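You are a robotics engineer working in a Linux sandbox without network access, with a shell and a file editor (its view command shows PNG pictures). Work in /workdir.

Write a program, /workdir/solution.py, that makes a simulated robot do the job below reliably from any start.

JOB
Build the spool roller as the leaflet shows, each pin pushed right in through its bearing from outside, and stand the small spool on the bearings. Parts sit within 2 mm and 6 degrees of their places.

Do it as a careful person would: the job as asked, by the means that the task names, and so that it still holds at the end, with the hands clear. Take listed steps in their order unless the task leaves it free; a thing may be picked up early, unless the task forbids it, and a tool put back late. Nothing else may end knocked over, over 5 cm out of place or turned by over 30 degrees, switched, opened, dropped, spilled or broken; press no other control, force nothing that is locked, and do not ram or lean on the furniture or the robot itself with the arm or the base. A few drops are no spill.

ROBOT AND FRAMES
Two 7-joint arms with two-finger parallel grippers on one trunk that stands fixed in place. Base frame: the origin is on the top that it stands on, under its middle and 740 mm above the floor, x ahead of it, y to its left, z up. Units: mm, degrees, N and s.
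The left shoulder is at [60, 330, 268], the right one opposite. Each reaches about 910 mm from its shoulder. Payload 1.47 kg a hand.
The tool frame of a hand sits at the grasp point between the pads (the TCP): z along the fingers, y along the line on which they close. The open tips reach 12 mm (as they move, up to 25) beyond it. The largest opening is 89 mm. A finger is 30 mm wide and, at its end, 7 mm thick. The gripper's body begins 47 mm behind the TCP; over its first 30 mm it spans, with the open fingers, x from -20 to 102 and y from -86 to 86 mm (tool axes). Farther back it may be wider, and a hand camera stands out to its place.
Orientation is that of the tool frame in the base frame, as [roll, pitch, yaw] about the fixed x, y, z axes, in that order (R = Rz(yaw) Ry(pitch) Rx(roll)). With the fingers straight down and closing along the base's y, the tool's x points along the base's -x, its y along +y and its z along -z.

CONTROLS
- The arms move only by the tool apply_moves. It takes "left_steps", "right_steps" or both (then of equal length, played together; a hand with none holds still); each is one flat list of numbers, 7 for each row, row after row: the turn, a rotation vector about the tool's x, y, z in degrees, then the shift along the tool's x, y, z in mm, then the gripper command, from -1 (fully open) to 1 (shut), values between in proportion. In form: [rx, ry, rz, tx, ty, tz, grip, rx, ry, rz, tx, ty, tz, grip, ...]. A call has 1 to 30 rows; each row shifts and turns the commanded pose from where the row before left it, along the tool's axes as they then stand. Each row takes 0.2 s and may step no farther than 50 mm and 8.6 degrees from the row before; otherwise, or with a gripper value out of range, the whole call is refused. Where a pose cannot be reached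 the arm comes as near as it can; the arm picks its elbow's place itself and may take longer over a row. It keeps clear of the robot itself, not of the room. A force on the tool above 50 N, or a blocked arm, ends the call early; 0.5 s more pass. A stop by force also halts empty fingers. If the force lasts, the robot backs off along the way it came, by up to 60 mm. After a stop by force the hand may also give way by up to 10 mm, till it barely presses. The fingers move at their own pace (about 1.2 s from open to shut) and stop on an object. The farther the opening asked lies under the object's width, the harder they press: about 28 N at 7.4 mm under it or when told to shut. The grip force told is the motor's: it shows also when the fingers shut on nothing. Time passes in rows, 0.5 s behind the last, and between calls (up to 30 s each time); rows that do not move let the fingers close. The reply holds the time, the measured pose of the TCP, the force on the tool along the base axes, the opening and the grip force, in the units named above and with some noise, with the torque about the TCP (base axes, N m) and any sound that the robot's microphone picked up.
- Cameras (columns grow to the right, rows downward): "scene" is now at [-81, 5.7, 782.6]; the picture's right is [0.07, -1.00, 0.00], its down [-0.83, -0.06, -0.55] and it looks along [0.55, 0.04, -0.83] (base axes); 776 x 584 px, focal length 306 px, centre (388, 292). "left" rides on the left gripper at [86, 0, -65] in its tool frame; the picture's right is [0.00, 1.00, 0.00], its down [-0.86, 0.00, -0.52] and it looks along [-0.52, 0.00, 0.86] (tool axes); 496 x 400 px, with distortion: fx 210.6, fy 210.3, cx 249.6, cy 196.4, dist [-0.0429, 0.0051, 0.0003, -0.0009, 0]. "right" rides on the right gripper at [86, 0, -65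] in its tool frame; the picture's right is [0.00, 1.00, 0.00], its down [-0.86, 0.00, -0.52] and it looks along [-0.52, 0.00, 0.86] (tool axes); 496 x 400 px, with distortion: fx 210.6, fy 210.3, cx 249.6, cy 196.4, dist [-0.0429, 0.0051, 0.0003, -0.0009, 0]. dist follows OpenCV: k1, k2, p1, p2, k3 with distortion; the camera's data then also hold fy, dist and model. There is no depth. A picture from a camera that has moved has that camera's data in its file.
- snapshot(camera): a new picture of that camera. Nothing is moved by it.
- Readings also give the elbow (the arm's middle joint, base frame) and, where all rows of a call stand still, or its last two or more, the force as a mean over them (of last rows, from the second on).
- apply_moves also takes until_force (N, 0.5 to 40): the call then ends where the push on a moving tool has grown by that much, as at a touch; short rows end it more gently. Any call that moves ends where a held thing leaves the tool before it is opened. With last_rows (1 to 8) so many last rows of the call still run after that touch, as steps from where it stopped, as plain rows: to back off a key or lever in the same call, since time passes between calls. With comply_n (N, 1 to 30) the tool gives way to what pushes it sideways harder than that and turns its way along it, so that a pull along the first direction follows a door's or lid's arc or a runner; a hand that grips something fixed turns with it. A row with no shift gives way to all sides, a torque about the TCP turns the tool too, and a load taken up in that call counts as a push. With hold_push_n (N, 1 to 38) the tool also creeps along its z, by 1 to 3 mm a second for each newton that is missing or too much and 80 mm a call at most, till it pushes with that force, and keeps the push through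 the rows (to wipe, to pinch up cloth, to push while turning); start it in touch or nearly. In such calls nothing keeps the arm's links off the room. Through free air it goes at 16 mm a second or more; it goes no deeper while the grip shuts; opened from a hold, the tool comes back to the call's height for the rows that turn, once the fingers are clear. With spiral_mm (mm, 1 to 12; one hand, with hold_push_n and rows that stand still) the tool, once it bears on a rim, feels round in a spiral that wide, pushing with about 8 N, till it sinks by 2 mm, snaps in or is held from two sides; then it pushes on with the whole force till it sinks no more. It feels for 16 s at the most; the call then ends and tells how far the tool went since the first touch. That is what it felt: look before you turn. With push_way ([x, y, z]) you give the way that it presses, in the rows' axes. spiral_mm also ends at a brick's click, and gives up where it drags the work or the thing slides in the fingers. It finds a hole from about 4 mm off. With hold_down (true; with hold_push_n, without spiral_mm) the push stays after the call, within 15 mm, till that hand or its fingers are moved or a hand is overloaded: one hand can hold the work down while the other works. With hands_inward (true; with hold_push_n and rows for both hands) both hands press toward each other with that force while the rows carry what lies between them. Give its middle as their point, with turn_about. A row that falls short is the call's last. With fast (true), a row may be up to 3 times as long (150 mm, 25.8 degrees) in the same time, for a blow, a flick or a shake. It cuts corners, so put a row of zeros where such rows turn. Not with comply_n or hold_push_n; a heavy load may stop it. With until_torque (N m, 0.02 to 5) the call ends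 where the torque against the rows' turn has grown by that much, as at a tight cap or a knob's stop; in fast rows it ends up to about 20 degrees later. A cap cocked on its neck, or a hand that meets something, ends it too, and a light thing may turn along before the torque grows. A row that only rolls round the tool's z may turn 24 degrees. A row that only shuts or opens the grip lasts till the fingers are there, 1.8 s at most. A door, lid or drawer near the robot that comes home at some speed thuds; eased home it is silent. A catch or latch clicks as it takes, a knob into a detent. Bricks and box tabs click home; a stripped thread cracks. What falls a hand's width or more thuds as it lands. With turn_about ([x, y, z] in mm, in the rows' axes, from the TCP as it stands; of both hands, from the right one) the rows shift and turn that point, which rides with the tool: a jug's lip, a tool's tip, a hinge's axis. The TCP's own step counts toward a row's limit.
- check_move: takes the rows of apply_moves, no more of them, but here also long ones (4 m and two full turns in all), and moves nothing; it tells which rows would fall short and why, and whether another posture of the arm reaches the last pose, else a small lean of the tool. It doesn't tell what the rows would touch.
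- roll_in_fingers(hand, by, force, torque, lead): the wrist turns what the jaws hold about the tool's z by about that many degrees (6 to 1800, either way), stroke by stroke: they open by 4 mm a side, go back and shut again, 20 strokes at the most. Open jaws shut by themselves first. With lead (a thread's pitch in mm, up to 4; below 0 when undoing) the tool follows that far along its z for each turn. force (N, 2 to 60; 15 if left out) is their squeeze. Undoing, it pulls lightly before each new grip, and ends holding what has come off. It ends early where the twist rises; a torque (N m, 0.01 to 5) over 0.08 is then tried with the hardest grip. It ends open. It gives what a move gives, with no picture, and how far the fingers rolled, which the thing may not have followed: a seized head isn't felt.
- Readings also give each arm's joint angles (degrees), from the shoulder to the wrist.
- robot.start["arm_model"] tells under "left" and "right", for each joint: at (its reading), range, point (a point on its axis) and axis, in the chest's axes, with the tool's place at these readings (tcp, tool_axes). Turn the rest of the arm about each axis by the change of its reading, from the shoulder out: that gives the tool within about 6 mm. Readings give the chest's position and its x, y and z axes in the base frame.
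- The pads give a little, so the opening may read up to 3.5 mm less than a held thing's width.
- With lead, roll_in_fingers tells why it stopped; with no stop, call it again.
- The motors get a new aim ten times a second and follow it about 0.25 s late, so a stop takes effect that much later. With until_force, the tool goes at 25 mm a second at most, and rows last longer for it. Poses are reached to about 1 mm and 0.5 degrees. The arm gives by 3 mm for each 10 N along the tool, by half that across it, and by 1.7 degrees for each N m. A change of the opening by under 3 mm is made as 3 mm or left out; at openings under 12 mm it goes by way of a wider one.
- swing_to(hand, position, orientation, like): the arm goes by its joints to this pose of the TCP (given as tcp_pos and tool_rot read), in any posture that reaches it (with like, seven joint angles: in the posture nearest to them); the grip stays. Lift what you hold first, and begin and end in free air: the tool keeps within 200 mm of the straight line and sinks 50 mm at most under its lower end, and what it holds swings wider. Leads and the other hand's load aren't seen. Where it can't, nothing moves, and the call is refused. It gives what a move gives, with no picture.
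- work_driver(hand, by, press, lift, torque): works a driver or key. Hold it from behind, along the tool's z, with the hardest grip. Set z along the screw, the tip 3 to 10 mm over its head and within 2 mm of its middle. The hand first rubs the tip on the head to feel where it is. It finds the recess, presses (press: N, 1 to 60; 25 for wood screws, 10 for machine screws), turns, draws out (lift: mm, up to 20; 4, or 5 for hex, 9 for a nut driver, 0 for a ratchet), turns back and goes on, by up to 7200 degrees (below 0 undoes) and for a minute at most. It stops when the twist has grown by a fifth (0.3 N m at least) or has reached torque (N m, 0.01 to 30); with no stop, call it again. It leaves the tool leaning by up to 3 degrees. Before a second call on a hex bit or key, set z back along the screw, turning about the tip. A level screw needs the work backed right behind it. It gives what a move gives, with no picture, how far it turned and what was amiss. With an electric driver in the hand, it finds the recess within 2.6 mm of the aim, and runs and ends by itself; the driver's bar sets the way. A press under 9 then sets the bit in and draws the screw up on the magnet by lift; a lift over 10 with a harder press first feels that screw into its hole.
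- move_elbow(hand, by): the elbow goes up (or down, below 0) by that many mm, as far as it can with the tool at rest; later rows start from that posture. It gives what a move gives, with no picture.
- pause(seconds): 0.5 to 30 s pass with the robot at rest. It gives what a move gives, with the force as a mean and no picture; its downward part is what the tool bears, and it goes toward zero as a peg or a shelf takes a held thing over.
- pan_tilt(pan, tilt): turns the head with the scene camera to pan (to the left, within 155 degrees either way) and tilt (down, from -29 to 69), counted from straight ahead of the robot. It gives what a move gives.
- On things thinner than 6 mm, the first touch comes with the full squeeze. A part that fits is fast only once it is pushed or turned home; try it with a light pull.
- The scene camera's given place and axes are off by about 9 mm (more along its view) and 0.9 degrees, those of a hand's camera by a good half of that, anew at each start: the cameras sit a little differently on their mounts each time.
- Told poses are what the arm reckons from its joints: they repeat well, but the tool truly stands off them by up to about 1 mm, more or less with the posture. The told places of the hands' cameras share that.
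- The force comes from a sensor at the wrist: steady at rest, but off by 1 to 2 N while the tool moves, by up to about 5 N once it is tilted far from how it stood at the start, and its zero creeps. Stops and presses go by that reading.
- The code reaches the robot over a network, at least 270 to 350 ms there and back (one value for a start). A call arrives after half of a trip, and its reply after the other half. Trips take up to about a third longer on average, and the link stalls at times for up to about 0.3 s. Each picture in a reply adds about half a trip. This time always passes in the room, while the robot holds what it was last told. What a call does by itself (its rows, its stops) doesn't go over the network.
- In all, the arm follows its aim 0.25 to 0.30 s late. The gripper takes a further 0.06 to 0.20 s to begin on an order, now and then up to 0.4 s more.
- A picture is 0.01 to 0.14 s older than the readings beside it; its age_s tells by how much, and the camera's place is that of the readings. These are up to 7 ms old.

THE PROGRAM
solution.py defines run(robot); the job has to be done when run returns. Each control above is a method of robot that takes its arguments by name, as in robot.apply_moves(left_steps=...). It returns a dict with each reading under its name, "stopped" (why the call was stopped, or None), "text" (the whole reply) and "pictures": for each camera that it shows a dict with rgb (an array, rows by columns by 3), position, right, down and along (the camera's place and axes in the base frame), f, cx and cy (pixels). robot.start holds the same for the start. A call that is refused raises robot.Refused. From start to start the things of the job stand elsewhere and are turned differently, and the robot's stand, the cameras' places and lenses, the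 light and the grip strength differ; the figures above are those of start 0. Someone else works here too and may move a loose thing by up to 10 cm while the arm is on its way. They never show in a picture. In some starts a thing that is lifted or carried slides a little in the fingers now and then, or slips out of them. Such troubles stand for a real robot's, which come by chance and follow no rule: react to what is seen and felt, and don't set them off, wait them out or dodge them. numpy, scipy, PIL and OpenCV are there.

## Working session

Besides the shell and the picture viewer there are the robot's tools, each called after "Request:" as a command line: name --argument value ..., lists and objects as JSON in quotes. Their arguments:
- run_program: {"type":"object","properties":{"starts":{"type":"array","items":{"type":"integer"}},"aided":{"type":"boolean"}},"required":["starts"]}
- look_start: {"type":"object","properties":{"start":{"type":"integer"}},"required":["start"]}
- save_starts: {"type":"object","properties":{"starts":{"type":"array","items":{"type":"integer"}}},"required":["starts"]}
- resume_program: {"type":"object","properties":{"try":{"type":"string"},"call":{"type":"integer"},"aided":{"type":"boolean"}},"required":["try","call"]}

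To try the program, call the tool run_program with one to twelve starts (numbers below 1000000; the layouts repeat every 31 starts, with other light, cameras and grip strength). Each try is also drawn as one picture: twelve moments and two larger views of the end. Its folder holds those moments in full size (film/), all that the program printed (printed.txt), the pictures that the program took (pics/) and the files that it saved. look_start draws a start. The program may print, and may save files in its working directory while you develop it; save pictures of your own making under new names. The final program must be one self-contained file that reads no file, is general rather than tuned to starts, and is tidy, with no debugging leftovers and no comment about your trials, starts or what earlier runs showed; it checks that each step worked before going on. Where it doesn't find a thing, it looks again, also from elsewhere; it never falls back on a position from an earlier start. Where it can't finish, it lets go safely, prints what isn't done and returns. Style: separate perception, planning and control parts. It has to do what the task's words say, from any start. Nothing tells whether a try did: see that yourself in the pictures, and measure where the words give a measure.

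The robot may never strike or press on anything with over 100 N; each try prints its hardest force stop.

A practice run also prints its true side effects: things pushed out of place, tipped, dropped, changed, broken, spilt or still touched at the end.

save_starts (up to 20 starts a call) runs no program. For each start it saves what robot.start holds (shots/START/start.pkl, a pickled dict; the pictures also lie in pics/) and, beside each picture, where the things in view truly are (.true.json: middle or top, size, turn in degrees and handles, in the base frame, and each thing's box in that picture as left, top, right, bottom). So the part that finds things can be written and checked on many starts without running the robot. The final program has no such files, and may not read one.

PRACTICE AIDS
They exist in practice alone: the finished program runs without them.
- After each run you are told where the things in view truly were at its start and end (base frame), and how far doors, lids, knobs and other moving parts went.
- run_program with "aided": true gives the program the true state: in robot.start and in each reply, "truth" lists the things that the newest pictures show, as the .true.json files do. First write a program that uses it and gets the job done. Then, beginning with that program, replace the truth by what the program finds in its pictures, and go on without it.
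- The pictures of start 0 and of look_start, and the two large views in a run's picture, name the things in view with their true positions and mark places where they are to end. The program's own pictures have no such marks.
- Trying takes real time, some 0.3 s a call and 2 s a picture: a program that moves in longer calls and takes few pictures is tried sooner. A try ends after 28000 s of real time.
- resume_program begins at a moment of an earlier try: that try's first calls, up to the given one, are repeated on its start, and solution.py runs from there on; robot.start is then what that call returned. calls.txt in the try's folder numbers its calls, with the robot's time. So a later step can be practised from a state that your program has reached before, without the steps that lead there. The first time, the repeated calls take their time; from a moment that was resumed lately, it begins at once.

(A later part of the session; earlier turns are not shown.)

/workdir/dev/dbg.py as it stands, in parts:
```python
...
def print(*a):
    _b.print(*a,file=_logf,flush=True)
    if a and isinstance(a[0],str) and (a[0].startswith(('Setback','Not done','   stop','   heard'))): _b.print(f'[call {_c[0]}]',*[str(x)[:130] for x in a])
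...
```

```bash
cd /workdir && python dev/final.py && cmp solution.py bak/solution_060.py && echo same && grep -c "_inject\|LOG" solution.py; tail -5 solution.py
```

```text
2354 lines; []
same
0
        self.done = True


def run(robot):
    Job(robot).run()
```

Request:
run_program --starts '[205,206,207,208,209,210,211,212,213,214,215,216]'

```text
start 205: the program ran to its end; ended at 705 s after 391 calls; force stops 0; side effects: none; picture: runs/061_start205/film.png
truly, at the start (base frame, mm): roller base middle [482.0, 66.0, 22.0], turned 110.0 degrees; skate bearing middle [389.0, -293.0, 21.0], turned 85.0 degrees; axle pin middle [484.0, -300.0, 11.0], turned 85.0 degrees; skate bearing middle [394.0, -237.0, 21.0], turned 85.0 degrees; axle pin middle [488.0, -245.0, 11.0], turned 85.0 degrees; skate bearing middle [398.0, -181.0, 21.0], turned 85.0 degrees; axle pin middle [483.0, -188.0, 11.0], turned 85.0 degrees; skate bearing middle [403.0, -125.0, 21.0], turned 85.0 degrees; axle pin middle [487.0, -132.0, 11.0], turned 85.0 degrees; small spool middle [485.0, 339.0, 76.0], turned 73.0 degrees; leaflet middle [181.0, 43.0, 133.0], turned 88.0 degrees; roller parts tray middle [446.0, -213.0, 9.0], turned 85.0 degrees; small spool tray middle [485.0, 339.0, 8.0], turned 73.0 degrees
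truly, at the end (base frame, mm): roller base middle [478.0, 46.0, 22.0], turned 179.0 degrees; axle pin middle [437.0, 19.0, 26.0], turned 179.0 degrees; skate bearing middle [517.0, 25.0, 26.0], turned 178.0 degrees; axle pin middle [517.0, 17.0, 26.0], turned 179.0 degrees; skate bearing middle [437.0, 26.0, 26.0], turned -1.0 degrees; small spool middle [478.0, 47.0, 96.0], turned -1.0 degrees; small spool tray middle [484.0, 338.0, 8.0], turned 73.0 degrees; roller parts tray middle [446.0, -213.0, 9.0], turned 85.0 degrees

start 206: the program ran to its end; ended at 888 s after 472 calls; force stops 0; side effects: none; picture: runs/061_start206/film.png
truly, at the start (base frame, mm): roller base middle [512.0, -11.0, 22.0], turned 76.0 degrees; skate bearing middle [403.0, -386.0, 21.0], turned 85.0 degrees; axle pin middle [497.0, -395.0, 11.0], turned 85.0 degrees; skate bearing middle [408.0, -330.0, 21.0], turned 85.0 degrees; axle pin middle [502.0, -339.0, 11.0], turned 85.0 degrees; skate bearing middle [413.0, -275.0, 21.0], turned 85.0 degrees; axle pin middle [497.0, -282.0, 11.0], turned 85.0 degrees; skate bearing middle [418.0, -219.0, 21.0], turned 85.0 degrees; axle pin middle [502.0, -226.0, 11.0], turned 85.0 degrees; small spool middle [459.0, 255.0, 76.0], turned 97.0 degrees; roller parts tray middle [460.0, -307.0, 9.0], turned 85.0 degrees; leaflet middle [209.0, -46.0, 133.0], turned 98.0 degrees; small spool tray middle [459.0, 255.0, 8.0], turned 97.0 degrees
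truly, at the end (base frame, mm): roller base middle [513.0, -73.0, 22.0], turned -175.0 degrees; skate bearing middle [474.0, -97.0, 25.0], turned 6.0 degrees; axle pin middle [550.0, -42.0, 26.0], turned 5.0 degrees; axle pin middle [470.0, -48.0, 26.0], turned 5.0 degrees; skate bearing middle [554.0, -90.0, 25.0], turned -175.0 degrees; axle pin middle [475.0, -105.0, 26.0], turned 5.0 degrees; skate bearing middle [551.0, -49.0, 26.0], turned 5.0 degrees; axle pin middle [555.0, -98.0, 26.0], turned 4.0 degrees; small spool middle [512.0, -73.0, 96.0], turned 5.0 degrees; roller parts tray middle [460.0, -307.0, 9.0], turned 85.0 degrees; small spool tray middle [461.0, 255.0, 8.0], turned 97.0 degrees
Setback: the right hand did not get there: stopped in row 2 (right hand): the held thing left the tool; the commanded pose is now the measured one.
Setback: the right hand did not get there: stopped in row 5 (right hand): the held thing left the tool; the commanded pose is now the measured one.

start 207: the program ran to its end; ended at 2504 s after 1306 calls; force stops 0; side effects: sr bearing2 on the floor; picture: runs/061_start207/film.png
truly, at the start (base frame, mm): roller base middle [513.0, -58.0, 22.0], turned 69.0 degrees; skate bearing middle [399.0, -402.0, 21.0], turned 92.0 degrees; axle pin middle [494.0, -399.0, 11.0], turned 92.0 degrees; skate bearing middle [397.0, -346.0, 21.0], turned 92.0 degrees; axle pin middle [492.0, -343.0, 11.0], turned 92.0 degrees; skate bearing middle [395.0, -290.0, 21.0], turned 92.0 degrees; axle pin middle [480.0, -287.0, 11.0], turned 92.0 degrees; skate bearing middle [393.0, -234.0, 21.0], turned 92.0 degrees; axle pin middle [478.0, -231.0, 11.0], turned 92.0 degrees; small spool middle [462.0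, 244.0, 76.0], turned 111.0 degrees; leaflet middle [194.0, -47.0, 133.0], turned 96.0 degrees; small spool tray middle [462.0, 244.0, 8.0], turned 111.0 degrees; roller parts tray middle [446.0, -317.0, 9.0], turned 92.0 degrees
truly, at the end (base frame, mm): roller base middle [544.0, -59.0, 22.0], turned 0.0 degrees; skate bearing middle [399.0, -402.0, 21.0], turned 92.0 degrees; axle pin middle [494.0, -399.0, 11.0], turned 92.0 degrees; skate bearing middle [397.0, -346.0, 21.0], turned 92.0 degrees; axle pin middle [492.0, -343.0, 11.0], turned 92.0 degrees; axle pin middle [480.0, -287.0, 11.0], turned 92.0 degrees; skate bearing middle [504.0, -79.0, 25.0], turned 0.0 degrees; axle pin middle [478.0, -231.0, 11.0], turned 92.0 degrees; small spool middle [466.0, 239.0, 75.0], turned 111.0 degrees; roller parts tray middle [446.0, -317.0, 9.0], turned 92.0 degrees; small spool tray middle [465.0, 238.0, 8.0], turned 111.0 degrees
Setback: the right arm did not swing through: stopped (right hand): the held thing left the tool; the commanded pose is now the measured one.
Setback: the fingers had no room at the bearing.
Setback: a bearing is not found.
Setback: the fingers had no room at the bearing.
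Setback: the fingers had no room at the bearing.
Setback: the fingers had no room at the bearing.
Not done: a bearing lies where the fingers cannot get at it. 3 bearings, 4 pins and the spool are not in place.

start 208: the program ran to its end; ended at 774 s after 429 calls; force stops 0; side effects: none; picture: runs/061_start208/film.png
truly, at the start (base frame, mm): roller base middle [445.0, -80.0, 22.0], turned 97.0 degrees; skate bearing middle [399.0, -407.0, 21.0], turned 90.0 degrees; axle pin middle [494.0, -407.0, 11.0], turned 90.0 degrees; skate bearing middle [399.0, -351.0, 21.0], turned 90.0 degrees; axle pin middle [494.0, -351.0, 11.0], turned 90.0 degrees; skate bearing middle [399.0, -295.0, 21.0], turned 90.0 degrees; axle pin middle [484.0, -295.0, 11.0], turned 90.0 degrees; skate bearing middle [400.0, -239.0, 21.0], turned 90.0 degrees; axle pin middle [485.0, -239.0, 11.0], turned 90.0 degrees; small spool middle [481.0, 257.0, 76.0], turned 68.0 degrees; leaflet middle [179.0, -23.0, 133.0], turned 92.0 degrees; roller parts tray middle [449.0, -323.0, 9.0], turned 90.0 degrees; small spool tray middle [481.0, 257.0, 8.0], turned 68.0 degrees
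truly, at the end (base frame, mm): roller base middle [444.0, -98.0, 22.0], turned 2.0 degrees; skate bearing middle [405.0, -121.0, 25.0], turned 2.0 degrees; axle pin middle [483.0, -68.0, 26.0], turned 2.0 degrees; axle pin middle [403.0, -71.0, 26.0], turned 2.0 degrees; skate bearing middle [485.0, -118.0, 25.0], turned -178.0 degrees; axle pin middle [405.0, -128.0, 26.0], turned 2.0 degrees; skate bearing middle [484.0, -76.0, 26.0], turned -178.0 degrees; axle pin middle [485.0, -125.0, 26.0], turned 2.0 degrees; small spool middle [444.0, -98.0, 96.0], turned 2.0 degrees; small spool tray middle [480.0, 258.0, 8.0], turned 68.0 degrees; roller parts tray middle [449.0, -323.0, 9.0], turned 90.0 degrees

start 209: the program ran to its end; ended at 772 s after 424 calls; force stops 1, the hardest at 50 N; side effects: none; picture: runs/061_start209/film.png
truly, at the start (base frame, mm): roller base middle [514.0, -28.0, 22.0], turned 56.0 degrees; skate bearing middle [408.0, -411.0, 21.0], turned 95.0 degrees; axle pin middle [503.0, -403.0, 11.0], turned 95.0 degrees; skate bearing middle [404.0, -355.0, 21.0], turned 95.0 degrees; axle pin middle [498.0, -347.0, 11.0], turned 95.0 degrees; skate bearing middle [399.0, -299.0, 21.0], turned 95.0 degrees; axle pin middle [483.0, -292.0, 11.0], turned 95.0 degrees; skate bearing middle [394.0, -243.0, 21.0], turned 95.0 degrees; axle pin middle [479.0, -236.0, 11.0], turned 95.0 degrees; small spool middle [480.0, 244.0, 76.0], turned 108.0 degrees; roller parts tray middle [451.0, -323.0, 9.0], turned 95.0 degrees; leaflet middle [196.0, -31.0, 133.0], turned 81.0 degrees; small spool tray middle [480.0, 244.0, 8.0], turned 108.0 degrees
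truly, at the end (base frame, mm): roller base middle [483.0, -71.0, 22.0], turned 178.0 degrees; skate bearing middle [442.0, -90.0, 25.0], turned -2.0 degrees; axle pin middle [524.0, -44.0, 26.0], turned -2.0 degrees; axle pin middle [444.0, -41.0, 26.0], turned -2.0 degrees; skate bearing middle [522.0, -93.0, 25.0], turned 178.0 degrees; axle pin middle [442.0, -98.0, 26.0], turned -2.0 degrees; skate bearing middle [523.0, -52.0, 26.0], turned 178.0 degrees; axle pin middle [522.0, -101.0, 26.0], turned -2.0 degrees; small spool middle [483.0, -71.0, 96.0], turned 178.0 degrees; small spool tray middle [479.0, 244.0, 8.0], turned 108.0 degrees; roller parts tray middle [450.0, -323.0, 9.0], turned 95.0 degrees

start 210: the program ran to its end; ended at 750 s after 416 calls; force stops 1, the hardest at 50 N; side effects: none; picture: runs/061_start210/film.png
truly, at the start (base frame, mm): roller base middle [470.0, -21.0, 22.0], turned 73.0 degrees; skate bearing middle [407.0, -392.0, 21.0], turned 91.0 degrees; axle pin middle [502.0, -389.0, 11.0], turned 91.0 degrees; skate bearing middle [405.0, -336.0, 21.0], turned 91.0 degrees; axle pin middle [500.0, -333.0, 11.0], turned 91.0 degrees; skate bearing middle [404.0, -280.0, 21.0], turned 91.0 degrees; axle pin middle [489.0, -278.0, 11.0], turned 91.0 degrees; skate bearing middle [403.0, -224.0, 21.0], turned 91.0 degrees; axle pin middle [488.0, -222.0, 11.0], turned 91.0 degrees; small spool middle [447.0, 247.0, 76.0], turned 96.0 degrees; leaflet middle [202.0, -24.0, 133.0], turned 98.0 degrees; roller parts tray middle [455.0, -307.0, 9.0], turned 91.0 degrees; small spool tray middle [447.0, 247.0, 8.0], turned 96.0 degrees
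truly, at the end (base frame, mm): roller base middle [473.0, -76.0, 22.0], turned -179.0 degrees; skate bearing middle [433.0, -97.0, 26.0], turned 1.0 degrees; axle pin middle [512.0, -47.0, 26.0], turned 1.0 degrees; skate bearing middle [432.0, -56.0, 26.0], turned 1.0 degrees; axle pin middle [432.0, -48.0, 26.0], turned 1.0 degrees; skate bearing middle [513.0, -96.0, 26.0], turned -179.0 degrees; axle pin middle [433.0, -104.0, 26.0], turned 1.0 degrees; skate bearing middle [513.0, -54.0, 25.0], turned -179.0 degrees; axle pin middle [513.0, -104.0, 26.0], turned 1.0 degrees; small spool middle [473.0, -76.0, 96.0], turned -180.0 degrees; roller parts tray middle [455.0, -307.0, 9.0], turned 91.0 degrees; small spool tray middle [447.0, 246.0, 8.0], turned 96.0 degrees

start 211: the program ran to its end; ended at 769 s after 409 calls; force stops 0; side effects: none; picture: runs/061_start211/film.png
truly, at the start (base frame, mm): roller base middle [517.0, 155.0, 22.0], turned 97.0 degrees; skate bearing middle [401.0, -197.0, 21.0], turned 86.0 degrees; axle pin middle [495.0, -204.0, 11.0], turned 86.0 degrees; skate bearing middle [405.0, -141.0, 21.0], turned 86.0 degrees; axle pin middle [499.0, -148.0, 11.0], turned 86.0 degrees; skate bearing middle [408.0, -85.0, 21.0], turned 86.0 degrees; axle pin middle [493.0, -91.0, 11.0], turned 86.0 degrees; skate bearing middle [412.0, -30.0, 21.0], turned 86.0 degrees; axle pin middle [497.0, -35.0, 11.0], turned 86.0 degrees; small spool middle [478.0, 419.0, 76.0], turned 114.0 degrees; leaflet middle [229.0, 141.0, 133.0], turned 92.0 degrees; roller parts tray middle [456.0, -117.0, 9.0], turned 86.0 degrees; small spool tray middle [478.0, 419.0, 8.0], turned 114.0 degrees
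truly, at the end (base frame, mm): roller base middle [527.0, 170.0, 22.0], turned 149.0 degrees; skate bearing middle [572.0, 167.0, 25.0], turned 149.0 degrees; axle pin middle [478.0, 167.0, 26.0], turned 149.0 degrees; skate bearing middle [504.0, 209.0, 26.0], turned -31.0 degrees; axle pin middle [507.0, 215.0, 26.0], turned 149.0 degrees; axle pin middle [576.0, 174.0, 26.0], turned 149.0 degrees; small spool middle [527.0, 171.0, 96.0], turned -31.0 degrees; small spool tray middle [477.0, 419.0, 8.0], turned 113.0 degrees; roller parts tray middle [456.0, -117.0, 9.0], turned 86.0 degrees

start 212: the program ran to its end; ended at 793 s after 431 calls; force stops 0; side effects: none; picture: runs/061_start212/film.png
truly, at the start (base frame, mm): roller base middle [515.0, 77.0, 22.0], turned 101.0 degrees; skate bearing middle [419.0, -306.0, 21.0], turned 94.0 degrees; axle pin middle [514.0, -300.0, 11.0], turned 94.0 degrees; skate bearing middle [415.0, -250.0, 21.0], turned 94.0 degrees; axle pin middle [510.0, -244.0, 11.0], turned 94.0 degrees; skate bearing middle [411.0, -194.0, 21.0], turned 94.0 degrees; axle pin middle [496.0, -188.0, 11.0], turned 94.0 degrees; skate bearing middle [408.0, -139.0, 21.0], turned 94.0 degrees; axle pin middle [492.0, -133.0, 11.0], turned 94.0 degrees; small spool middle [457.0, 369.0, 76.0], turned 64.0 degrees; leaflet middle [209.0, 75.0, 133.0], turned 88.0 degrees; roller parts tray middle [463.0, -219.0, 9.0], turned 94.0 degrees; small spool tray middle [457.0, 369.0, 8.0], turned 64.0 degrees
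truly, at the end (base frame, mm): roller base middle [515.0, 56.0, 22.0], turned 180.0 degrees; skate bearing middle [555.0, 76.0, 26.0], turned 180.0 degrees; axle pin middle [474.0, 28.0, 26.0], turned 180.0 degrees; axle pin middle [555.0, 27.0, 26.0], turned 180.0 degrees; skate bearing middle [475.0, 77.0, 26.0], turned 0.0 degrees; axle pin middle [475.0, 85.0, 26.0], turned 180.0 degrees; skate bearing middle [474.0, 35.0, 25.0], turned 0.0 degrees; axle pin middle [555.0, 83.0, 26.0], turned 180.0 degrees; small spool middle [515.0, 55.0, 96.0], turned -1.0 degrees; small spool tray middle [456.0, 368.0, 8.0], turned 64.0 degrees; roller parts tray middle [463.0, -219.0, 9.0], turned 94.0 degrees
Setback: the pin is not where it was.

start 213: the program ran to its end; ended at 734 s after 409 calls; force stops 1, the hardest at 60 N; side effects: none; picture: runs/061_start213/film.png
truly, at the start (base frame, mm): roller base middle [473.0, 55.0, 22.0], turned 105.0 degrees; skate bearing middle [414.0, -292.0, 21.0], turned 90.0 degrees; axle pin middle [509.0, -292.0, 11.0], turned 90.0 degrees; skate bearing middle [415.0, -236.0, 21.0], turned 90.0 degrees; axle pin middle [510.0, -236.0, 11.0], turned 90.0 degrees; skate bearing middle [415.0, -180.0, 21.0], turned 90.0 degrees; axle pin middle [500.0, -180.0, 11.0], turned 90.0 degrees; skate bearing middle [415.0, -124.0, 21.0], turned 90.0 degrees; axle pin middle [500.0, -124.0, 11.0], turned 90.0 degrees; small spool middle [486.0, 354.0, 76.0], turned 92.0 degrees; leaflet middle [221.0, 39.0, 133.0], turned 83.0 degrees; roller parts tray middle [465.0, -208.0, 9.0], turned 90.0 degrees; small spool tray middle [486.0, 354.0, 8.0], turned 92.0 degrees
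truly, at the end (base frame, mm): roller base middle [474.0, 49.0, 22.0], turned 179.0 degrees; skate bearing middle [514.0, 69.0, 26.0], turned 179.0 degrees; axle pin middle [433.0, 21.0, 26.0], turned 180.0 degrees; skate bearing middle [514.0, 28.0, 25.0], turned 179.0 degrees; axle pin middle [514.0, 20.0, 26.0], turned 179.0 degrees; axle pin middle [434.0, 79.0, 26.0], turned 179.0 degrees; skate bearing middle [434.0, 28.0, 26.0], turned 0.0 degrees; axle pin middle [514.0, 77.0, 26.0], turned 179.0 degrees; small spool middle [474.0, 49.0, 96.0], turned 0.0 degrees; small spool tray middle [485.0, 354.0, 8.0], turned 92.0 degrees; roller parts tray middle [464.0, -208.0, 9.0], turned 90.0 degrees

start 214: the program ran to its end; ended at 712 s after 396 calls; force stops 0; side effects: none; picture: runs/061_start214/film.png
truly, at the start (base frame, mm): roller base middle [499.0, 85.0, 22.0], turned 99.0 degrees; skate bearing middle [415.0, -269.0, 21.0], turned 90.0 degrees; axle pin middle [510.0, -269.0, 11.0], turned 90.0 degrees; skate bearing middle [415.0, -213.0, 21.0], turned 90.0 degrees; axle pin middle [510.0, -213.0, 11.0], turned 90.0 degrees; skate bearing middle [415.0, -157.0, 21.0], turned 90.0 degrees; axle pin middle [500.0, -157.0, 11.0], turned 90.0 degrees; skate bearing middle [415.0, -101.0, 21.0], turned 90.0 degrees; axle pin middle [500.0, -101.0, 11.0], turned 90.0 degrees; small spool middle [479.0, 386.0, 76.0], turned 85.0 degrees; leaflet middle [246.0, 64.0, 133.0], turned 89.0 degrees; roller parts tray middle [465.0, -185.0, 9.0], turned 90.0 degrees; small spool tray middle [479.0, 386.0, 8.0], turned 85.0 degrees
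truly, at the end (base frame, mm): roller base middle [502.0, 94.0, 22.0], turned 178.0 degrees; skate bearing middle [543.0, 113.0, 26.0], turned 178.0 degrees; axle pin middle [461.0, 66.0, 26.0], turned 178.0 degrees; axle pin middle [541.0, 64.0, 26.0], turned 178.0 degrees; skate bearing middle [463.0, 117.0, 26.0], turned -2.0 degrees; axle pin middle [463.0, 124.0, 26.0], turned 179.0 degrees; skate bearing middle [461.0, 74.0, 26.0], turned -2.0 degrees; axle pin middle [543.0, 121.0, 26.0], turned 178.0 degrees; small spool middle [502.0, 94.0, 96.0], turned 178.0 degrees; small spool tray middle [480.0, 385.0, 8.0], turned 85.0 degrees; roller parts tray middle [465.0, -185.0, 9.0], turned 90.0 degrees; leaflet middle [246.0, 64.0, 133.0], turned 89.0 degrees

start 215: the program ran to its end; ended at 708 s after 385 calls; force stops 0; side effects: none; picture: runs/061_start215/film.png
truly, at the start (base frame, mm): roller base middle [410.0, 66.0, 22.0], turned 31.0 degrees; skate bearing middle [155.0, -138.0, 21.0], turned 38.0 degrees; axle pin middle [213.0, -213.0, 11.0], turned 38.0 degrees; skate bearing middle [199.0, -104.0, 21.0], turned 38.0 degrees; axle pin middle [257.0, -178.0, 11.0], turned 38.0 degrees; skate bearing middle [243.0, -69.0, 21.0], turned 38.0 degrees; axle pin middle [295.0, -136.0, 11.0], turned 38.0 degrees; skate bearing middle [287.0, -34.0, 21.0], turned 38.0 degrees; axle pin middle [339.0, -101.0, 11.0], turned 38.0 degrees; small spool middle [617.0, 227.0, 76.0], turned 18.0 degrees; leaflet middle [237.0, 235.0, 133.0], turned 59.0 degrees; roller parts tray middle [252.0, -126.0, 9.0], turned 38.0 degrees; small spool tray middle [617.0, 227.0, 8.0], turned 18.0 degrees
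truly, at the end (base frame, mm): roller base middle [439.0, 15.0, 22.0], turned 2.0 degrees; skate bearing middle [478.0, 37.0, 26.0], turned -178.0 degrees; axle pin middle [398.0, 43.0, 26.0], turned 2.0 degrees; skate bearing middle [479.0, -4.0, 26.0], turned -178.0 degrees; axle pin middle [400.0, -14.0, 26.0], turned -178.0 degrees; axle pin middle [480.0, -12.0, 26.0], turned 2.0 degrees; skate bearing middle [399.0, -7.0, 26.0], turned 2.0 degrees; axle pin middle [478.0, 45.0, 26.0], turned -178.0 degrees; small spool middle [439.0, 16.0, 96.0], turned 1.0 degrees; leaflet middle [237.0, 235.0, 133.0], turned 59.0 degrees; small spool tray middle [616.0, 228.0, 8.0], turned 18.0 degrees

start 216: the program ran to its end; ended at 736 s after 415 calls; force stops 0; side effects: none; picture: runs/061_start216/film.png
truly, at the start (base frame, mm): roller base middle [488.0, -36.0, 22.0], turned 102.0 degrees; skate bearing middle [420.0, -391.0, 21.0], turned 95.0 degrees; axle pin middle [515.0, -383.0, 11.0], turned 95.0 degrees; skate bearing middle [415.0, -335.0, 21.0], turned 95.0 degrees; axle pin middle [510.0, -327.0, 11.0], turned 95.0 degrees; skate bearing middle [411.0, -279.0, 21.0], turned 95.0 degrees; axle pin middle [496.0, -272.0, 11.0], turned 95.0 degrees; skate bearing middle [406.0, -224.0, 21.0], turned 95.0 degrees; axle pin middle [491.0, -217.0, 11.0], turned 95.0 degrees; small spool middle [458.0, 224.0, 76.0], turned 55.0 degrees; roller parts tray middle [463.0, -303.0, 9.0], turned 95.0 degrees; small spool tray middle [458.0, 224.0, 8.0], turned 55.0 degrees; leaflet middle [201.0, -14.0, 133.0], turned 91.0 degrees
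truly, at the end (base frame, mm): roller base middle [515.0, -71.0, 22.0], turned 1.0 degrees; axle pin middle [554.0, -42.0, 26.0], turned 1.0 degrees; axle pin middle [474.0, -43.0, 26.0], turned 1.0 degrees; skate bearing middle [555.0, -91.0, 25.0], turned -179.0 degrees; axle pin middle [475.0, -100.0, 26.0], turned 1.0 degrees; skate bearing middle [555.0, -49.0, 25.0], turned -179.0 degrees; axle pin middle [556.0, -98.0, 26.0], turned 1.0 degrees; small spool middle [515.0, -71.0, 96.0], turned 1.0 degrees; roller parts tray middle [463.0, -303.0, 9.0], turned 95.0 degrees; small spool tray middle [456.0, 225.0, 8.0], turned 55.0 degrees
```

View /workdir/runs/061_start207/film.png

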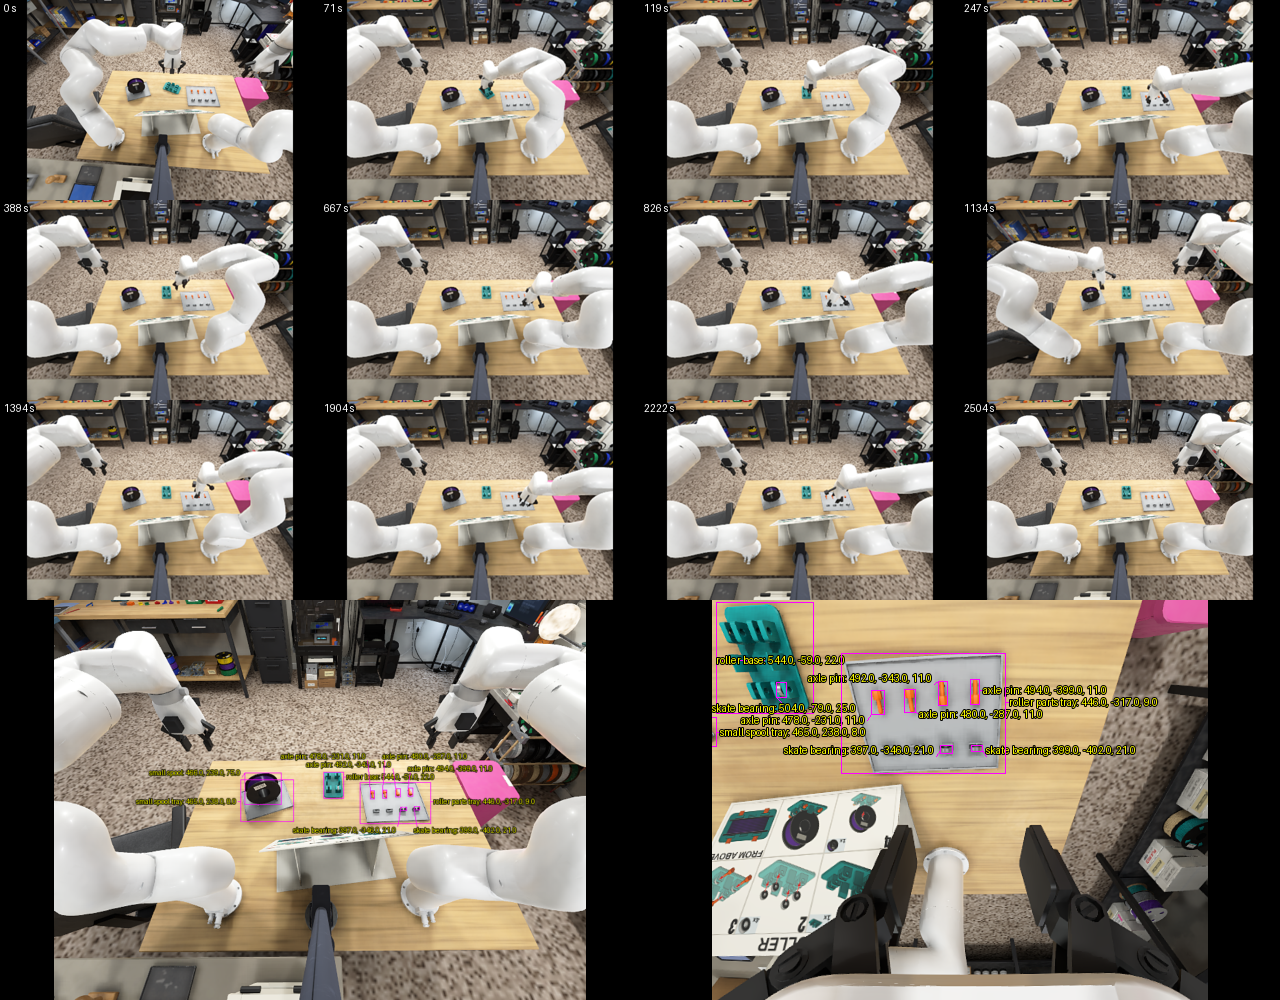

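```bash
cd /workdir; cat runs/061_start207/printed.txt; sed -n 52,100p runs/061_start207/calls.txt | cut -c1-230; ls runs/061_start207/pics | wc -l; ls runs/061_start207/film
```

```text
Setback: the right arm did not swing through: stopped (right hand): the held thing left the tool; the commanded pose is now the measured one.
Setback: the fingers had no room at the bearing.
Setback: a bearing is not found.
Setback: the fingers had no room at the bearing.
Setback: the fingers had no room at the bearing.
Setback: the fingers had no room at the bearing.
Not done: a bearing lies where the fingers cannot get at it. 3 bearings, 4 pins and the spool are not in place.
52 104.5 s apply_moves
53 106.4 s apply_moves
54 109.6 s swing_to
55 110.9 s apply_moves
56 112.2 s pause
57 112.6 s snapshot
58 114.9 s apply_moves
59 116.3 s pause
60 116.7 s snapshot
61 118.7 s apply_moves
62 120.0 s apply_moves
63 122.5 s apply_moves
64 123.6 s apply_moves
65 124.9 s apply_moves
66 126.2 s apply_moves
67 127.9 s swing_to
68 129.5 s pause
69 129.8 s snapshot
70 133.4 s swing_to
71 134.8 s pause
72 135.1 s snapshot
73 139.8 s swing_to
74 141.1 s apply_moves
75 142.5 s apply_moves
76 144.5 s apply_moves
77 145.9 s pause
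78 146.2 s snapshot
79 148.4 s apply_moves
80 150.1 s apply_moves
81 151.9 s apply_moves
82 153.8 s apply_moves
83 156.6 s swing_to
84 159.4 s pause
85 161.1 s apply_moves
86 163.4 s swing_to
87 164.8 s pause
88 165.2 s snapshot
89 171.0 s swing_to
90 172.3 s pause
91 172.7 s snapshot
92 176.8 s swing_to
93 178.2 s pause
94 178.5 s snapshot
95 184.5 s swing_to
96 185.9 s pause
97 186.2 s snapshot
98 191.0 s swing_to
99 192.4 s pause
100 192.7 s snapshot
576
00_0s.png
01_71s.png
02_119s.png
03_247s.png
04_388s.png
05_667s.png
06_826s.png
07_1134s.png
08_1394s.png
09_1904s.png
10_2222s.png
11_2504s.png
```

```bash
cd /workdir && ls runs/061_start207/pics | grep png | sed -n 14,45p | tr '\n' ' '; cat dev/v3.py | head -20; sed -n 100,190p runs/061_start207/calls.txt | awk '{printf "%s:%s:%s ", $1,$2,substr($4,1,5)}'
```

```text
075_right.png 078_right.png 089_right.png 093_right.png 1003_right.png 1007_right.png 100_right.png 1011_right.png 1016_right.png 1022_right.png 1026_right.png 1030_right.png 1035_right.png 1040_right.png 1044_right.png 1048_right.png 1053_right.png 1058_right.png 1063_right.png 1069_right.png 1074_right.png 1079_right.png 1085_right.png 1088_right.png 1091_right.png 1094_right.png 1097_right.png 1100_right.png 1104_right.png 1109_right.png 1114_right.png 1119_right.png exec(open('/workdir/dev/view.py').read())
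ims=[]
for a in sys.argv[2:]:
    r,n=a.split(':')[:2]; d=pickle.load(open(f'/workdir/runs/{r}/p{int(n):03d}.pkl','rb'))
    im=d['data']['rgb'][...,::-1]
    if a.count(':')>1:
        x0,y0,x1,y1=map(int,a.split(':')[2].split(','));im=im[y0:y1,x0:x1]
    s=760/im.shape[1]*2/int(sys.argv[1])
    ims.append(cv2.resize(im,None,fx=s,fy=s,interpolation=cv2.INTER_CUBIC))
mont(ims,int(sys.argv[1]))
100:192.7:snaps 101:194.8:apply 102:197.1:swing 103:198.5:pause 104:198.9:snaps 105:201.4:swing 106:202.7:apply 107:204.0:pause 108:204.4:snaps 109:206.4:apply 110:209.8:swing 111:211.1:apply 112:212.4:pause 113:212.8:snaps 114:214.8:apply 115:220.5:swing 116:221.8:apply 117:223.1:pause 118:223.5:snaps 119:226.1:apply 120:231.3:swing 121:232.7:pause 122:233.0:snaps 123:235.9:swing 124:237.2:apply 125:238.5:pause 126:238.9:snaps 127:241.1:apply 128:246.8:swing 129:248.1:apply 130:249.4:pause 131:249.8:snaps 132:251.8:apply 133:255.2:swing 134:256.5:apply 135:257.9:pause 136:258.2:snaps 137:260.8:apply 138:262.5:swing 139:263.9:pause 140:264.2:snaps 141:269.2:swing 142:270.5:apply 143:271.9:pause 144:272.2:snaps 145:274.4:apply 146:277.4:swing 147:278.6:apply 148:280.0:pause 149:280.4:snaps 150:282.4:apply 151:285.8:swing 152:287.1:apply 153:288.4:pause 154:288.8:snaps 155:291.5:apply 156:295.3:swing 157:296.7:pause 158:297.1:snaps 159:299.9:swing 160:301.2:apply 161:302.5:pause 162:302.9:snaps 163:304.9:apply 164:308.3:swing 165:309.6:apply 166:310.9:pause 167:311.3:snaps 168:313.4:apply 169:316.3:swing 170:317.6:apply 171:318.9:pause 172:319.3:snaps 173:321.9:apply 174:325.7:swing 175:327.0:pause 176:327.4:snaps 177:330.3:swing 178:331.6:apply 179:332.9:pause 180:333.3:snaps 181:335.4:apply 182:338.8:swing 183:340.1:apply 184:341.4:pause 185:341.8:snaps 186:343.9:apply 187:349.6:swing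 188:350.9:apply 189:352.2:pause 190:352.6:snaps 
```

```bash
cd /workdir && python - <<'EOF'
import os,cv2,numpy as np,json
d='runs/061_start207/pics/'
fs=sorted([f for f in os.listdir(d) if f.endswith('png')],key=lambda f:int(f.split('_')[0]))
print(fs[10:40])
sel=[f for f in fs if 70<=int(f.split('_')[0])<=112][:12]
ims=[]
for f in sel:
    im=cv2.imread(d+f); im=cv2.resize(im,(496,400)); cv2.putText(im,f,(5,20),0,0.6,(0,0,255),2); ims.append(im)
while len(ims)%3: ims.append(ims[0]*0)
cv2.imwrite('pics/m.png',np.vstack([np.hstack(ims[i:i+3]) for i in range(0,len(ims),3)]))
EOF
```

```text
['052_right.png', '056_right.png', '065_right.png', '075_right.png', '078_right.png', '089_right.png', '093_right.png', '100_right.png', '112_right.png', '116_right.png', '119_right.png', '123_right.png', '126_right.png', '131_right.png', '135_right.png', '141_right.png', '147_right.png', '152_right.png', '156_right.png', '162_right.png', '167_right.png', '172_right.png', '176_right.png', '182_right.png', '187_right.png', '192_right.png', '196_right.png', '202_right.png', '207_right.png', '211_right.png']
```

View /workdir/pics/m.png

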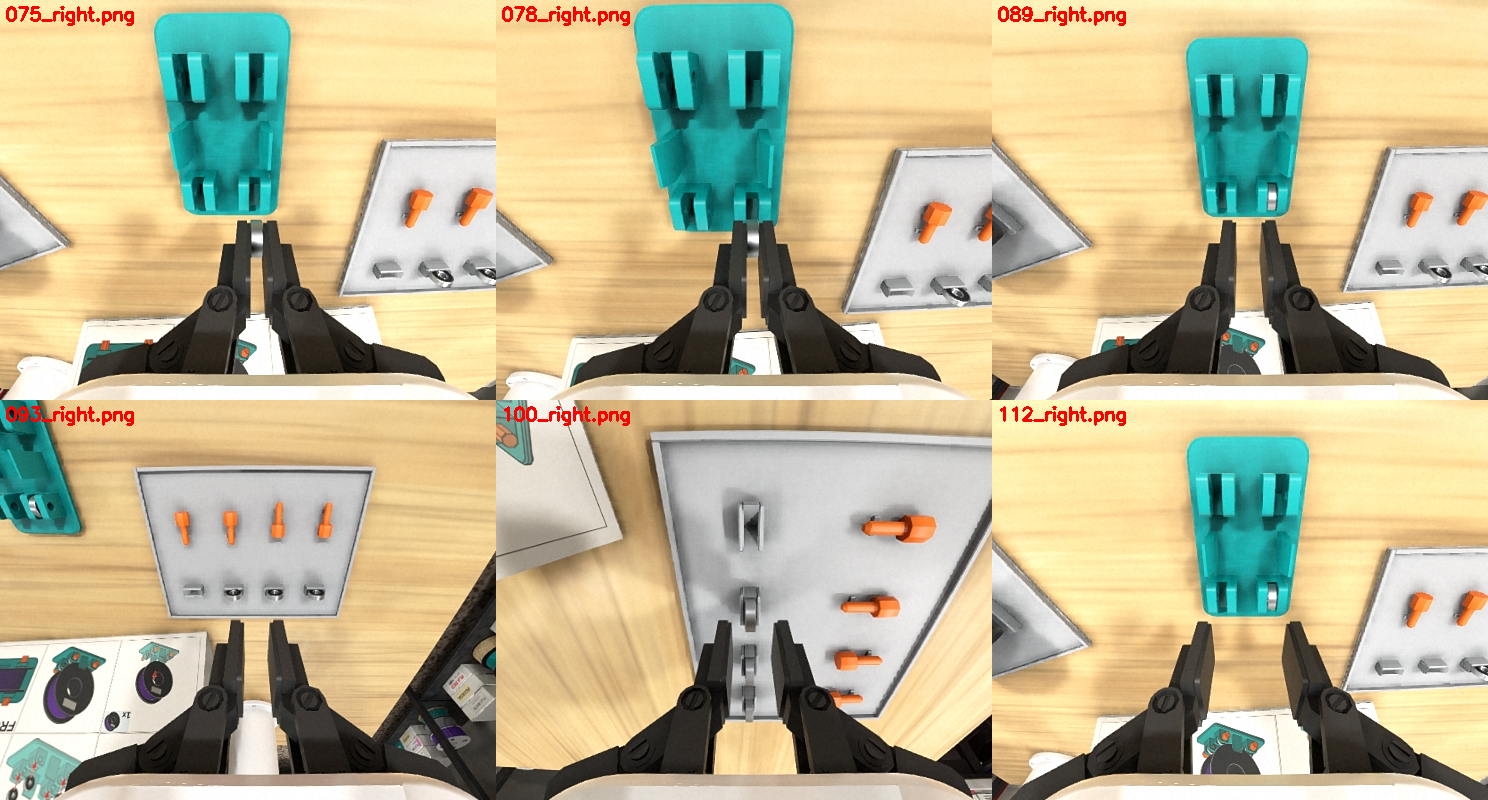

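```bash
cd /workdir && python - <<'EOF'
import os,cv2,numpy as np,json
d='runs/061_start207/pics/'
fs=sorted([f for f in os.listdir(d) if f.endswith('png')],key=lambda f:int(f.split('_')[0]))
sel=[f for f in fs if 116<=int(f.split('_')[0])<=160][:9]
ims=[]
for f in sel:
    im=cv2.imread(d+f); im=cv2.resize(im,(496,400)); cv2.putText(im,f,(5,20),0,0.6,(0,0,255),2); ims.append(im)
while len(ims)%3: ims.append(ims[0]*0)
cv2.imwrite('pics/m.png',np.vstack([np.hstack(ims[i:i+3]) for i in range(0,len(ims),3)]))
EOF
```

```text
(no output)
```

View /workdir/pics/m.png

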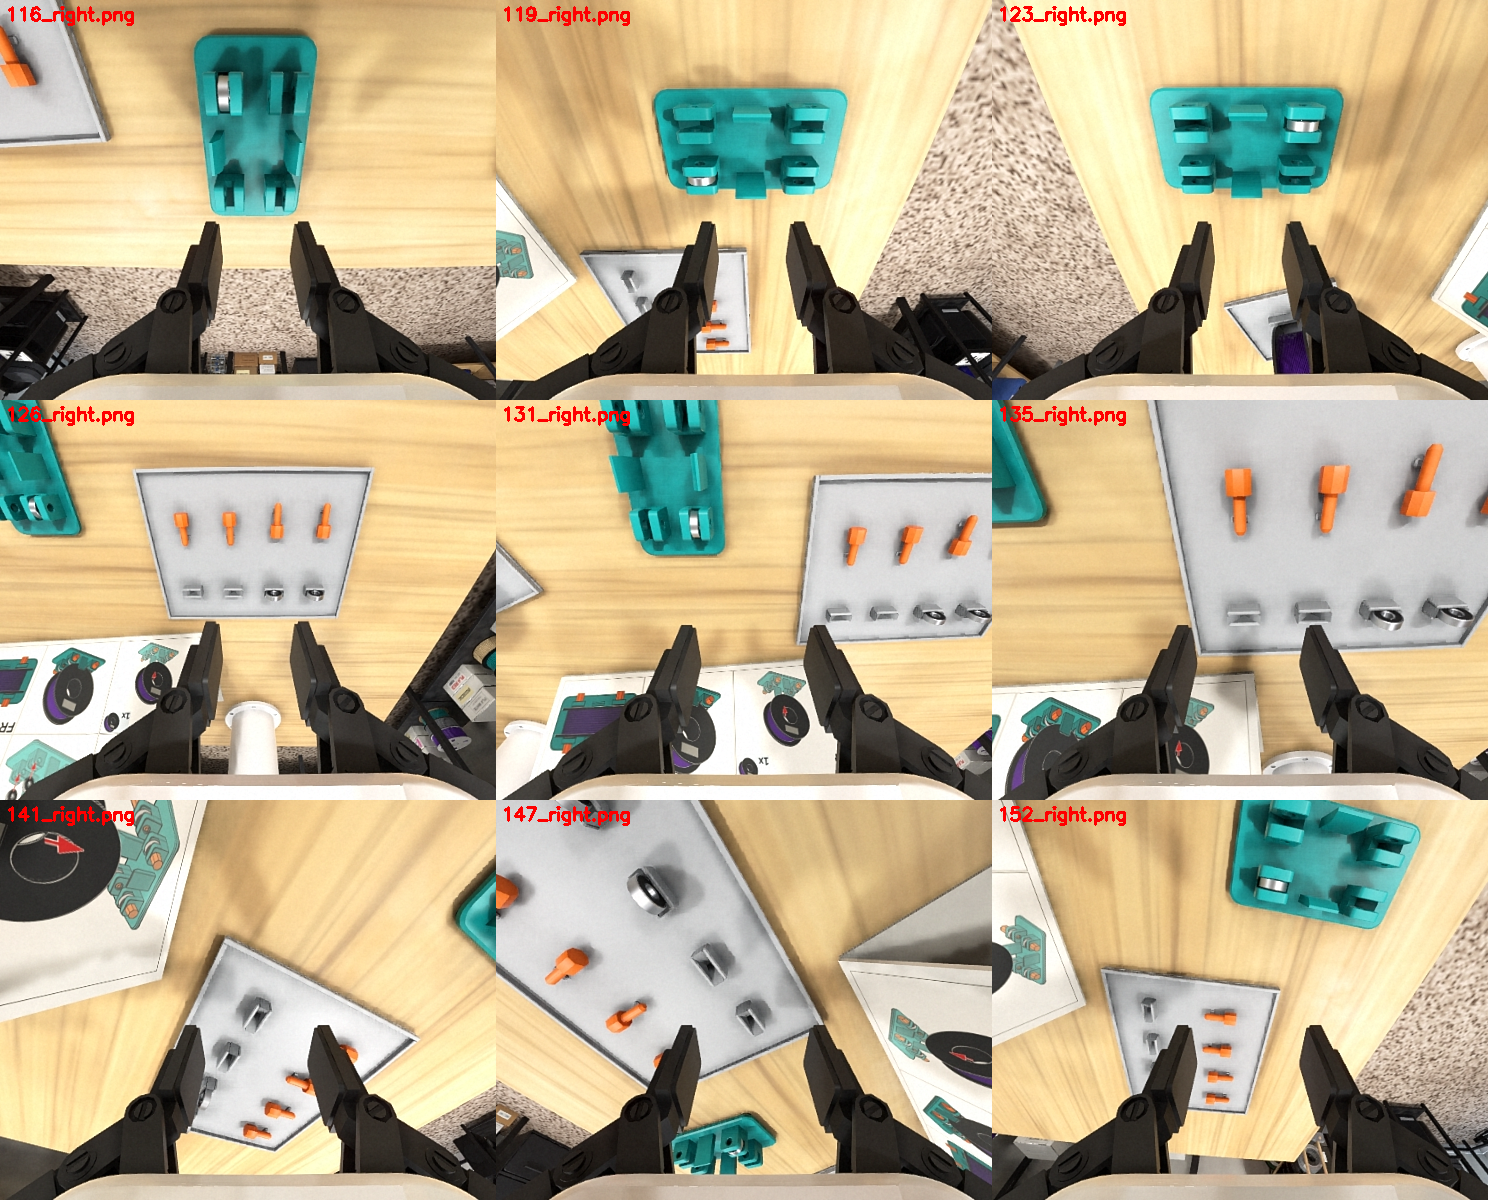

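```bash
cd /workdir && for d in runs/*/; do if grep -q "left the tool\|lost what" $d/printed.txt 2>/dev/null && ! grep -q injected $d/printed.txt; then echo "$d $(grep -c 'swing through.*left the tool' $d/printed.txt) swing; $(grep 'Setback' $d/printed.txt | grep -c 'did not get there.*left the tool') move; $(grep -c 'lost what' $d/printed.txt) other; $(grep -h 'Not done' $d/printed.txt | cut -c1-90)"; fi; done; ls -d runs/*/ | wc -l; ls runs/061_start207 | head; grep -rl "on the floor" runs/*/*.txt 2>/dev/null | head
```

```text
runs/022_start21/ 0 swing; 0 move; 0 other; 
runs/030_start12/ 0 swing; 1 move; 0 other; 
runs/030_start14/ 0 swing; 1 move; 0 other; 
runs/030_start4/ 2 swing; 0 move; 0 other; [call 145] Not done: too much went wrong.
runs/030_start9/ 1 swing; 0 move; 0 other; [call 568] Not done: too much went wrong.
runs/033_start17/ 0 swing; 0 move; 0 other; 
runs/033_start29/ 0 swing; 0 move; 0 other; 
runs/039_start35/ 0 swing; 1 move; 0 other; 
runs/039_start59/ 2 swing; 1 move; 0 other; [call 842] Not done: too much went wrong. 3 bearings, 4 pins and the spool are not in plac
runs/039_start60/ 0 swing; 1 move; 0 other; 
runs/039_start61/ 0 swing; 1 move; 0 other; 
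runs/039_start84/ 1 swing; 0 move; 0 other; 
runs/039_start87/ 0 swing; 1 move; 0 other; 
runs/052_start193/ 0 swing; 1 move; 0 other; 
runs/052_start198/ 0 swing; 1 move; 0 other; 
runs/052_start200/ 0 swing; 1 move; 0 other; Not done: too much went wrong. 0 bearings, 4 pins and the spool are not in place.
runs/053_start200/ 2 swing; 1 move; 0 other; [call 638] Not done: too much went wrong. 0 bearings, 4 pins and the spool are not in plac
runs/054_start194/ 1 swing; 0 move; 0 other; 
runs/061_start206/ 0 swing; 2 move; 0 other; 
runs/061_start207/ 1 swing; 0 move; 0 other; Not done: a bearing lies where the fingers cannot get at it. 3 bearings, 4 pins and the sp
183
calls.txt
film
film.png
pics
printed.txt
solution.py
```

```bash
cd /workdir && grep -n "^class \|^def \|    def " src/d_find.py && sed -n '/^class Part/,/^def /p' src/d_find.py | head -150
```

```text
5:def nudged(pose, way, radius):
11:class Overlay:
14:    def __init__(self, picture, shape, inside, outside):
18:    def sums(self, pose):
29:    def score(self, pose):
33:    def match(self, pose):
38:    def merit(self, pose):
43:    def slide(self, pose, step, radius):
57:    def search(self, seeds, step, radius, keep):
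68:def spots(picture, mask, z, pitch):
77:def table_top(picture):
85:class Kind:
88:    def __init__(self, shape, radius, own, around, marker=None, levels=(0.0,), period=180, least_match=0.65):
92:    def overlay(self, picture, free):
95:    def search(self, picture, free):
103:    def measure(self, picture, rough, screens=()):
116:    def locate(self, picture, near, screens=()):
124:    def turned_like(self, pose, former):
137:def spool_overlay(picture, free):
143:def search_fallen_spool(picture, free):
150:def measure_fallen_spool(pictures, rough):
165:def fit_fingers(picture, seed):
172:def camera_mount(pictures):
185:def table_outline(picture):
199:def pins_side_down(picture, tray):
210:def bearing_likeness(picture, centres, axes):
222:def pin_likeness(picture, centres, axes):
231:    def orange(gap):
240:def seal_marks(picture):
245:class SmallPart:
250:    def __init__(self, name, shape, axis, marks, likeness, least_fit):
254:    def pose(self, state):
258:    def rate(self, pictures, states, shunned):
266:    def search(self, pictures, middle, spread, count, shunned=()):
280:    def refine(self, pictures, state, spread, screens=()):
286:    def suspects(self, picture, free, shunned):
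296:    def measure(self, pictures, place, bench):
321:def pocketed_bearing(picture, pose):
333:def measure_pocketed_bearing(picture, rough):
342:def racked_pin(picture, rough):
350:def measure_held_pin(picture, held):
378:def measure_spool(picture, guess, held):
388:def has_bearing(picture, base, fork):
390:    def share(names, points):
400:def pin_in_fork(picture, base, fork):
415:class Bench:
420:    def __init__(self):
430:    def missing(self):
433:    def survey(self, picture, names):
454:    def correct(self, error):
462:    def see_base(self, picture):
471:    def see_forks(self, views):
479:    def see_stock(self, picture):
485:    def placed(self, part):
491:    def in_fork(self, part, pose):
496:    def suspects(self, part, picture):
502:    def floors(self):
508:    def floor_at(self, place):
511:    def inside_table(self, places):
```

```bash
cd /workdir && sed -n '/^class Bench/,$p' src/d_find.py
```

```text
class Bench:
    """What is known of the things on the table; a pose is None until the thing has been seen."""

    KINDS = {'leaflet': LEAFLET_KIND, 'base': BASE_KIND, 'spool': SPOOL_KIND, 'tray': TRAY_KIND}

    def __init__(self):
        self.leaflet = self.base = self.spool = self.spool_tray = self.tray = self.outline = None
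        self.unsure = set(self.KINDS)    # the things that have to be looked for
        self.bearings = set()    # the forks that have their bearing
        self.pins = {}           # for each fork with a pin, how far that has still to go
        self.stock = {BEARINGS: {}, PINS: {}}    # the poses of the parts on the tray, by their place in the row
        self.misses = Counter()  # how often a part could not be taken from its place on the tray
        self.lost_at = None      # where a part last left the fingers
        self.correction = None   # the shift that makes up for how far the scene camera is off

    def missing(self):
        return [name for name in self.KINDS if name in self.unsure]

    def survey(self, picture, names):
        """Looks for the named things in a picture of the whole table."""
        free = picture.free_of()
        for name, kind in self.KINDS.items():
            if name in names:
                pose, match = kind.search(picture, free)
                if name == 'spool' and self.spool is not None:
                    pose, match = max((pose, match), search_fallen_spool(picture, free), key=lambda found: found[1])
                LOG(name, match, pose)
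                if match > kind.least_match:
                    pose = pins_side_down(picture, pose) if name == 'tray' else pose
                    pose = self.correction @ pose if self.correction is not None and picture.tool is None else pose
                    setattr(self, name, kind.turned_like(pose, getattr(self, name)))
                    self.unsure.discard(name)
            if name not in self.unsure:
                free &= ~picture.silhouette(kind.shape, getattr(self, name))
        if self.spool is not None and self.spool_tray is None:
            self.spool_tray = shift(z=-self.spool[2, 3]) @ self.spool
        if self.outline is None:
            self.outline = table_outline(picture)

    def correct(self, error):
        """Takes out the shift by which the scene camera is off."""
        self.correction = shift(*error)
        for name in ('leaflet', 'spool', 'spool_tray', 'tray'):
            setattr(self, name, self.correction @ getattr(self, name))
        if self.outline is not None:
            self.outline = self.outline + np.float32(error)

    def see_base(self, picture):
        """Measures the base in a hand's picture; tells how far it is from where it was thought, or None."""
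        base = BASE_KIND.locate(picture, self.base, [(LEAFLET, self.leaflet), (SPOOL, self.spool)])
        if base is None:
            self.unsure.add('base')
            return None
        surprise, self.base = apart(base, self.base) + abs(wrap(heading(base) - heading(self.base))), base
        return surprise

    def see_forks(self, views):
        """Reads the forks' state off (picture, base's pose) pairs, with the base's +y side taken to the left."""
        self.base = BASE_KIND.turned_like(self.base, np.eye(4))
        views = [(picture, BASE_KIND.turned_like(base, self.base)) for picture, base in views]
        self.bearings = {fork for fork in FORKS if any(has_bearing(*view, fork) for view in views)}
        pins = {fork: max(pin_in_fork(*view, fork) for view in views) for fork in self.bearings}
        self.pins = {fork: standout for fork, (merit, standout) in sorted(pins.items()) if merit > 1.05}

    def see_stock(self, picture):
        """Reads off which parts are in their places on the tray; one that was missed twice counts as a stray."""
        for part, places, found in (BEARINGS, POCKETS, pocketed_bearing), (PINS, RESTS, racked_pin):
            poses = {k: found(picture, self.tray @ place) for k, place in enumerate(places) if self.misses[part, k] < 2}
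            self.stock[part] = {k: pose for k, pose in poses.items() if pose is not None}

    def placed(self, part):
        """The poses of those bearings or pins that are in the roller or in their places on the tray."""
        seats = ([bearing_seat(fork) for fork in self.bearings] if part is BEARINGS else
                 [pin_seat(fork) @ shift(-standout) for fork, standout in self.pins.items()])
        return [self.base @ seat for seat in seats] + list(self.stock[part].values())

    def in_fork(self, part, pose):
        """Whether a part at this pose sits on a fork's axle line, where lifting it might lift the base."""
        x, y, z = moved(inv(self.base) @ pose, (-HEAD_LENGTH / 2 * (part is PINS), 0, 0))
        return np.hypot(abs(x) - FORK_X, z - AXLE_Z) < (7 if part is PINS else 3) and abs(y) < 2 * FORK_FACE_Y

    def suspects(self, part, picture):
        """The places on the table where a wide picture may show a stray part."""
        free = picture.free_of([(LEAFLET, self.leaflet), (SPOOL, self.spool)])
        return [(likeness, place) for likeness, place in part.suspects(picture, free, self.placed(part))
                if self.inside_table(place[None])[0] > 20]

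    def floors(self):
        """The flat things that a small part may lie on, as pose, half length, half width and top."""
        flats = ((self.base, 75, 43, PLATE_TOP), (self.tray, 130, 100, TRAY_FLOOR),
                 (self.spool_tray, 100, 80, TRAY_FLOOR), (np.eye(4), 2000, 2000, 0.0))
        return [flat for flat in flats if flat[0] is not None]

    def floor_at(self, place):
        return next(flat for flat in self.floors() if (abs(moved(inv(flat[0]), place)[:2]) < flat[1:3]).all())

    def inside_table(self, places):
        """How far places lie inside the table's edge."""
        if self.outline is None:
            return np.full(len(places), 1000.0)
        return np.array([cv2.pointPolygonTest(self.outline, (float(x), float(y)), True) for x, y, _ in places])
```

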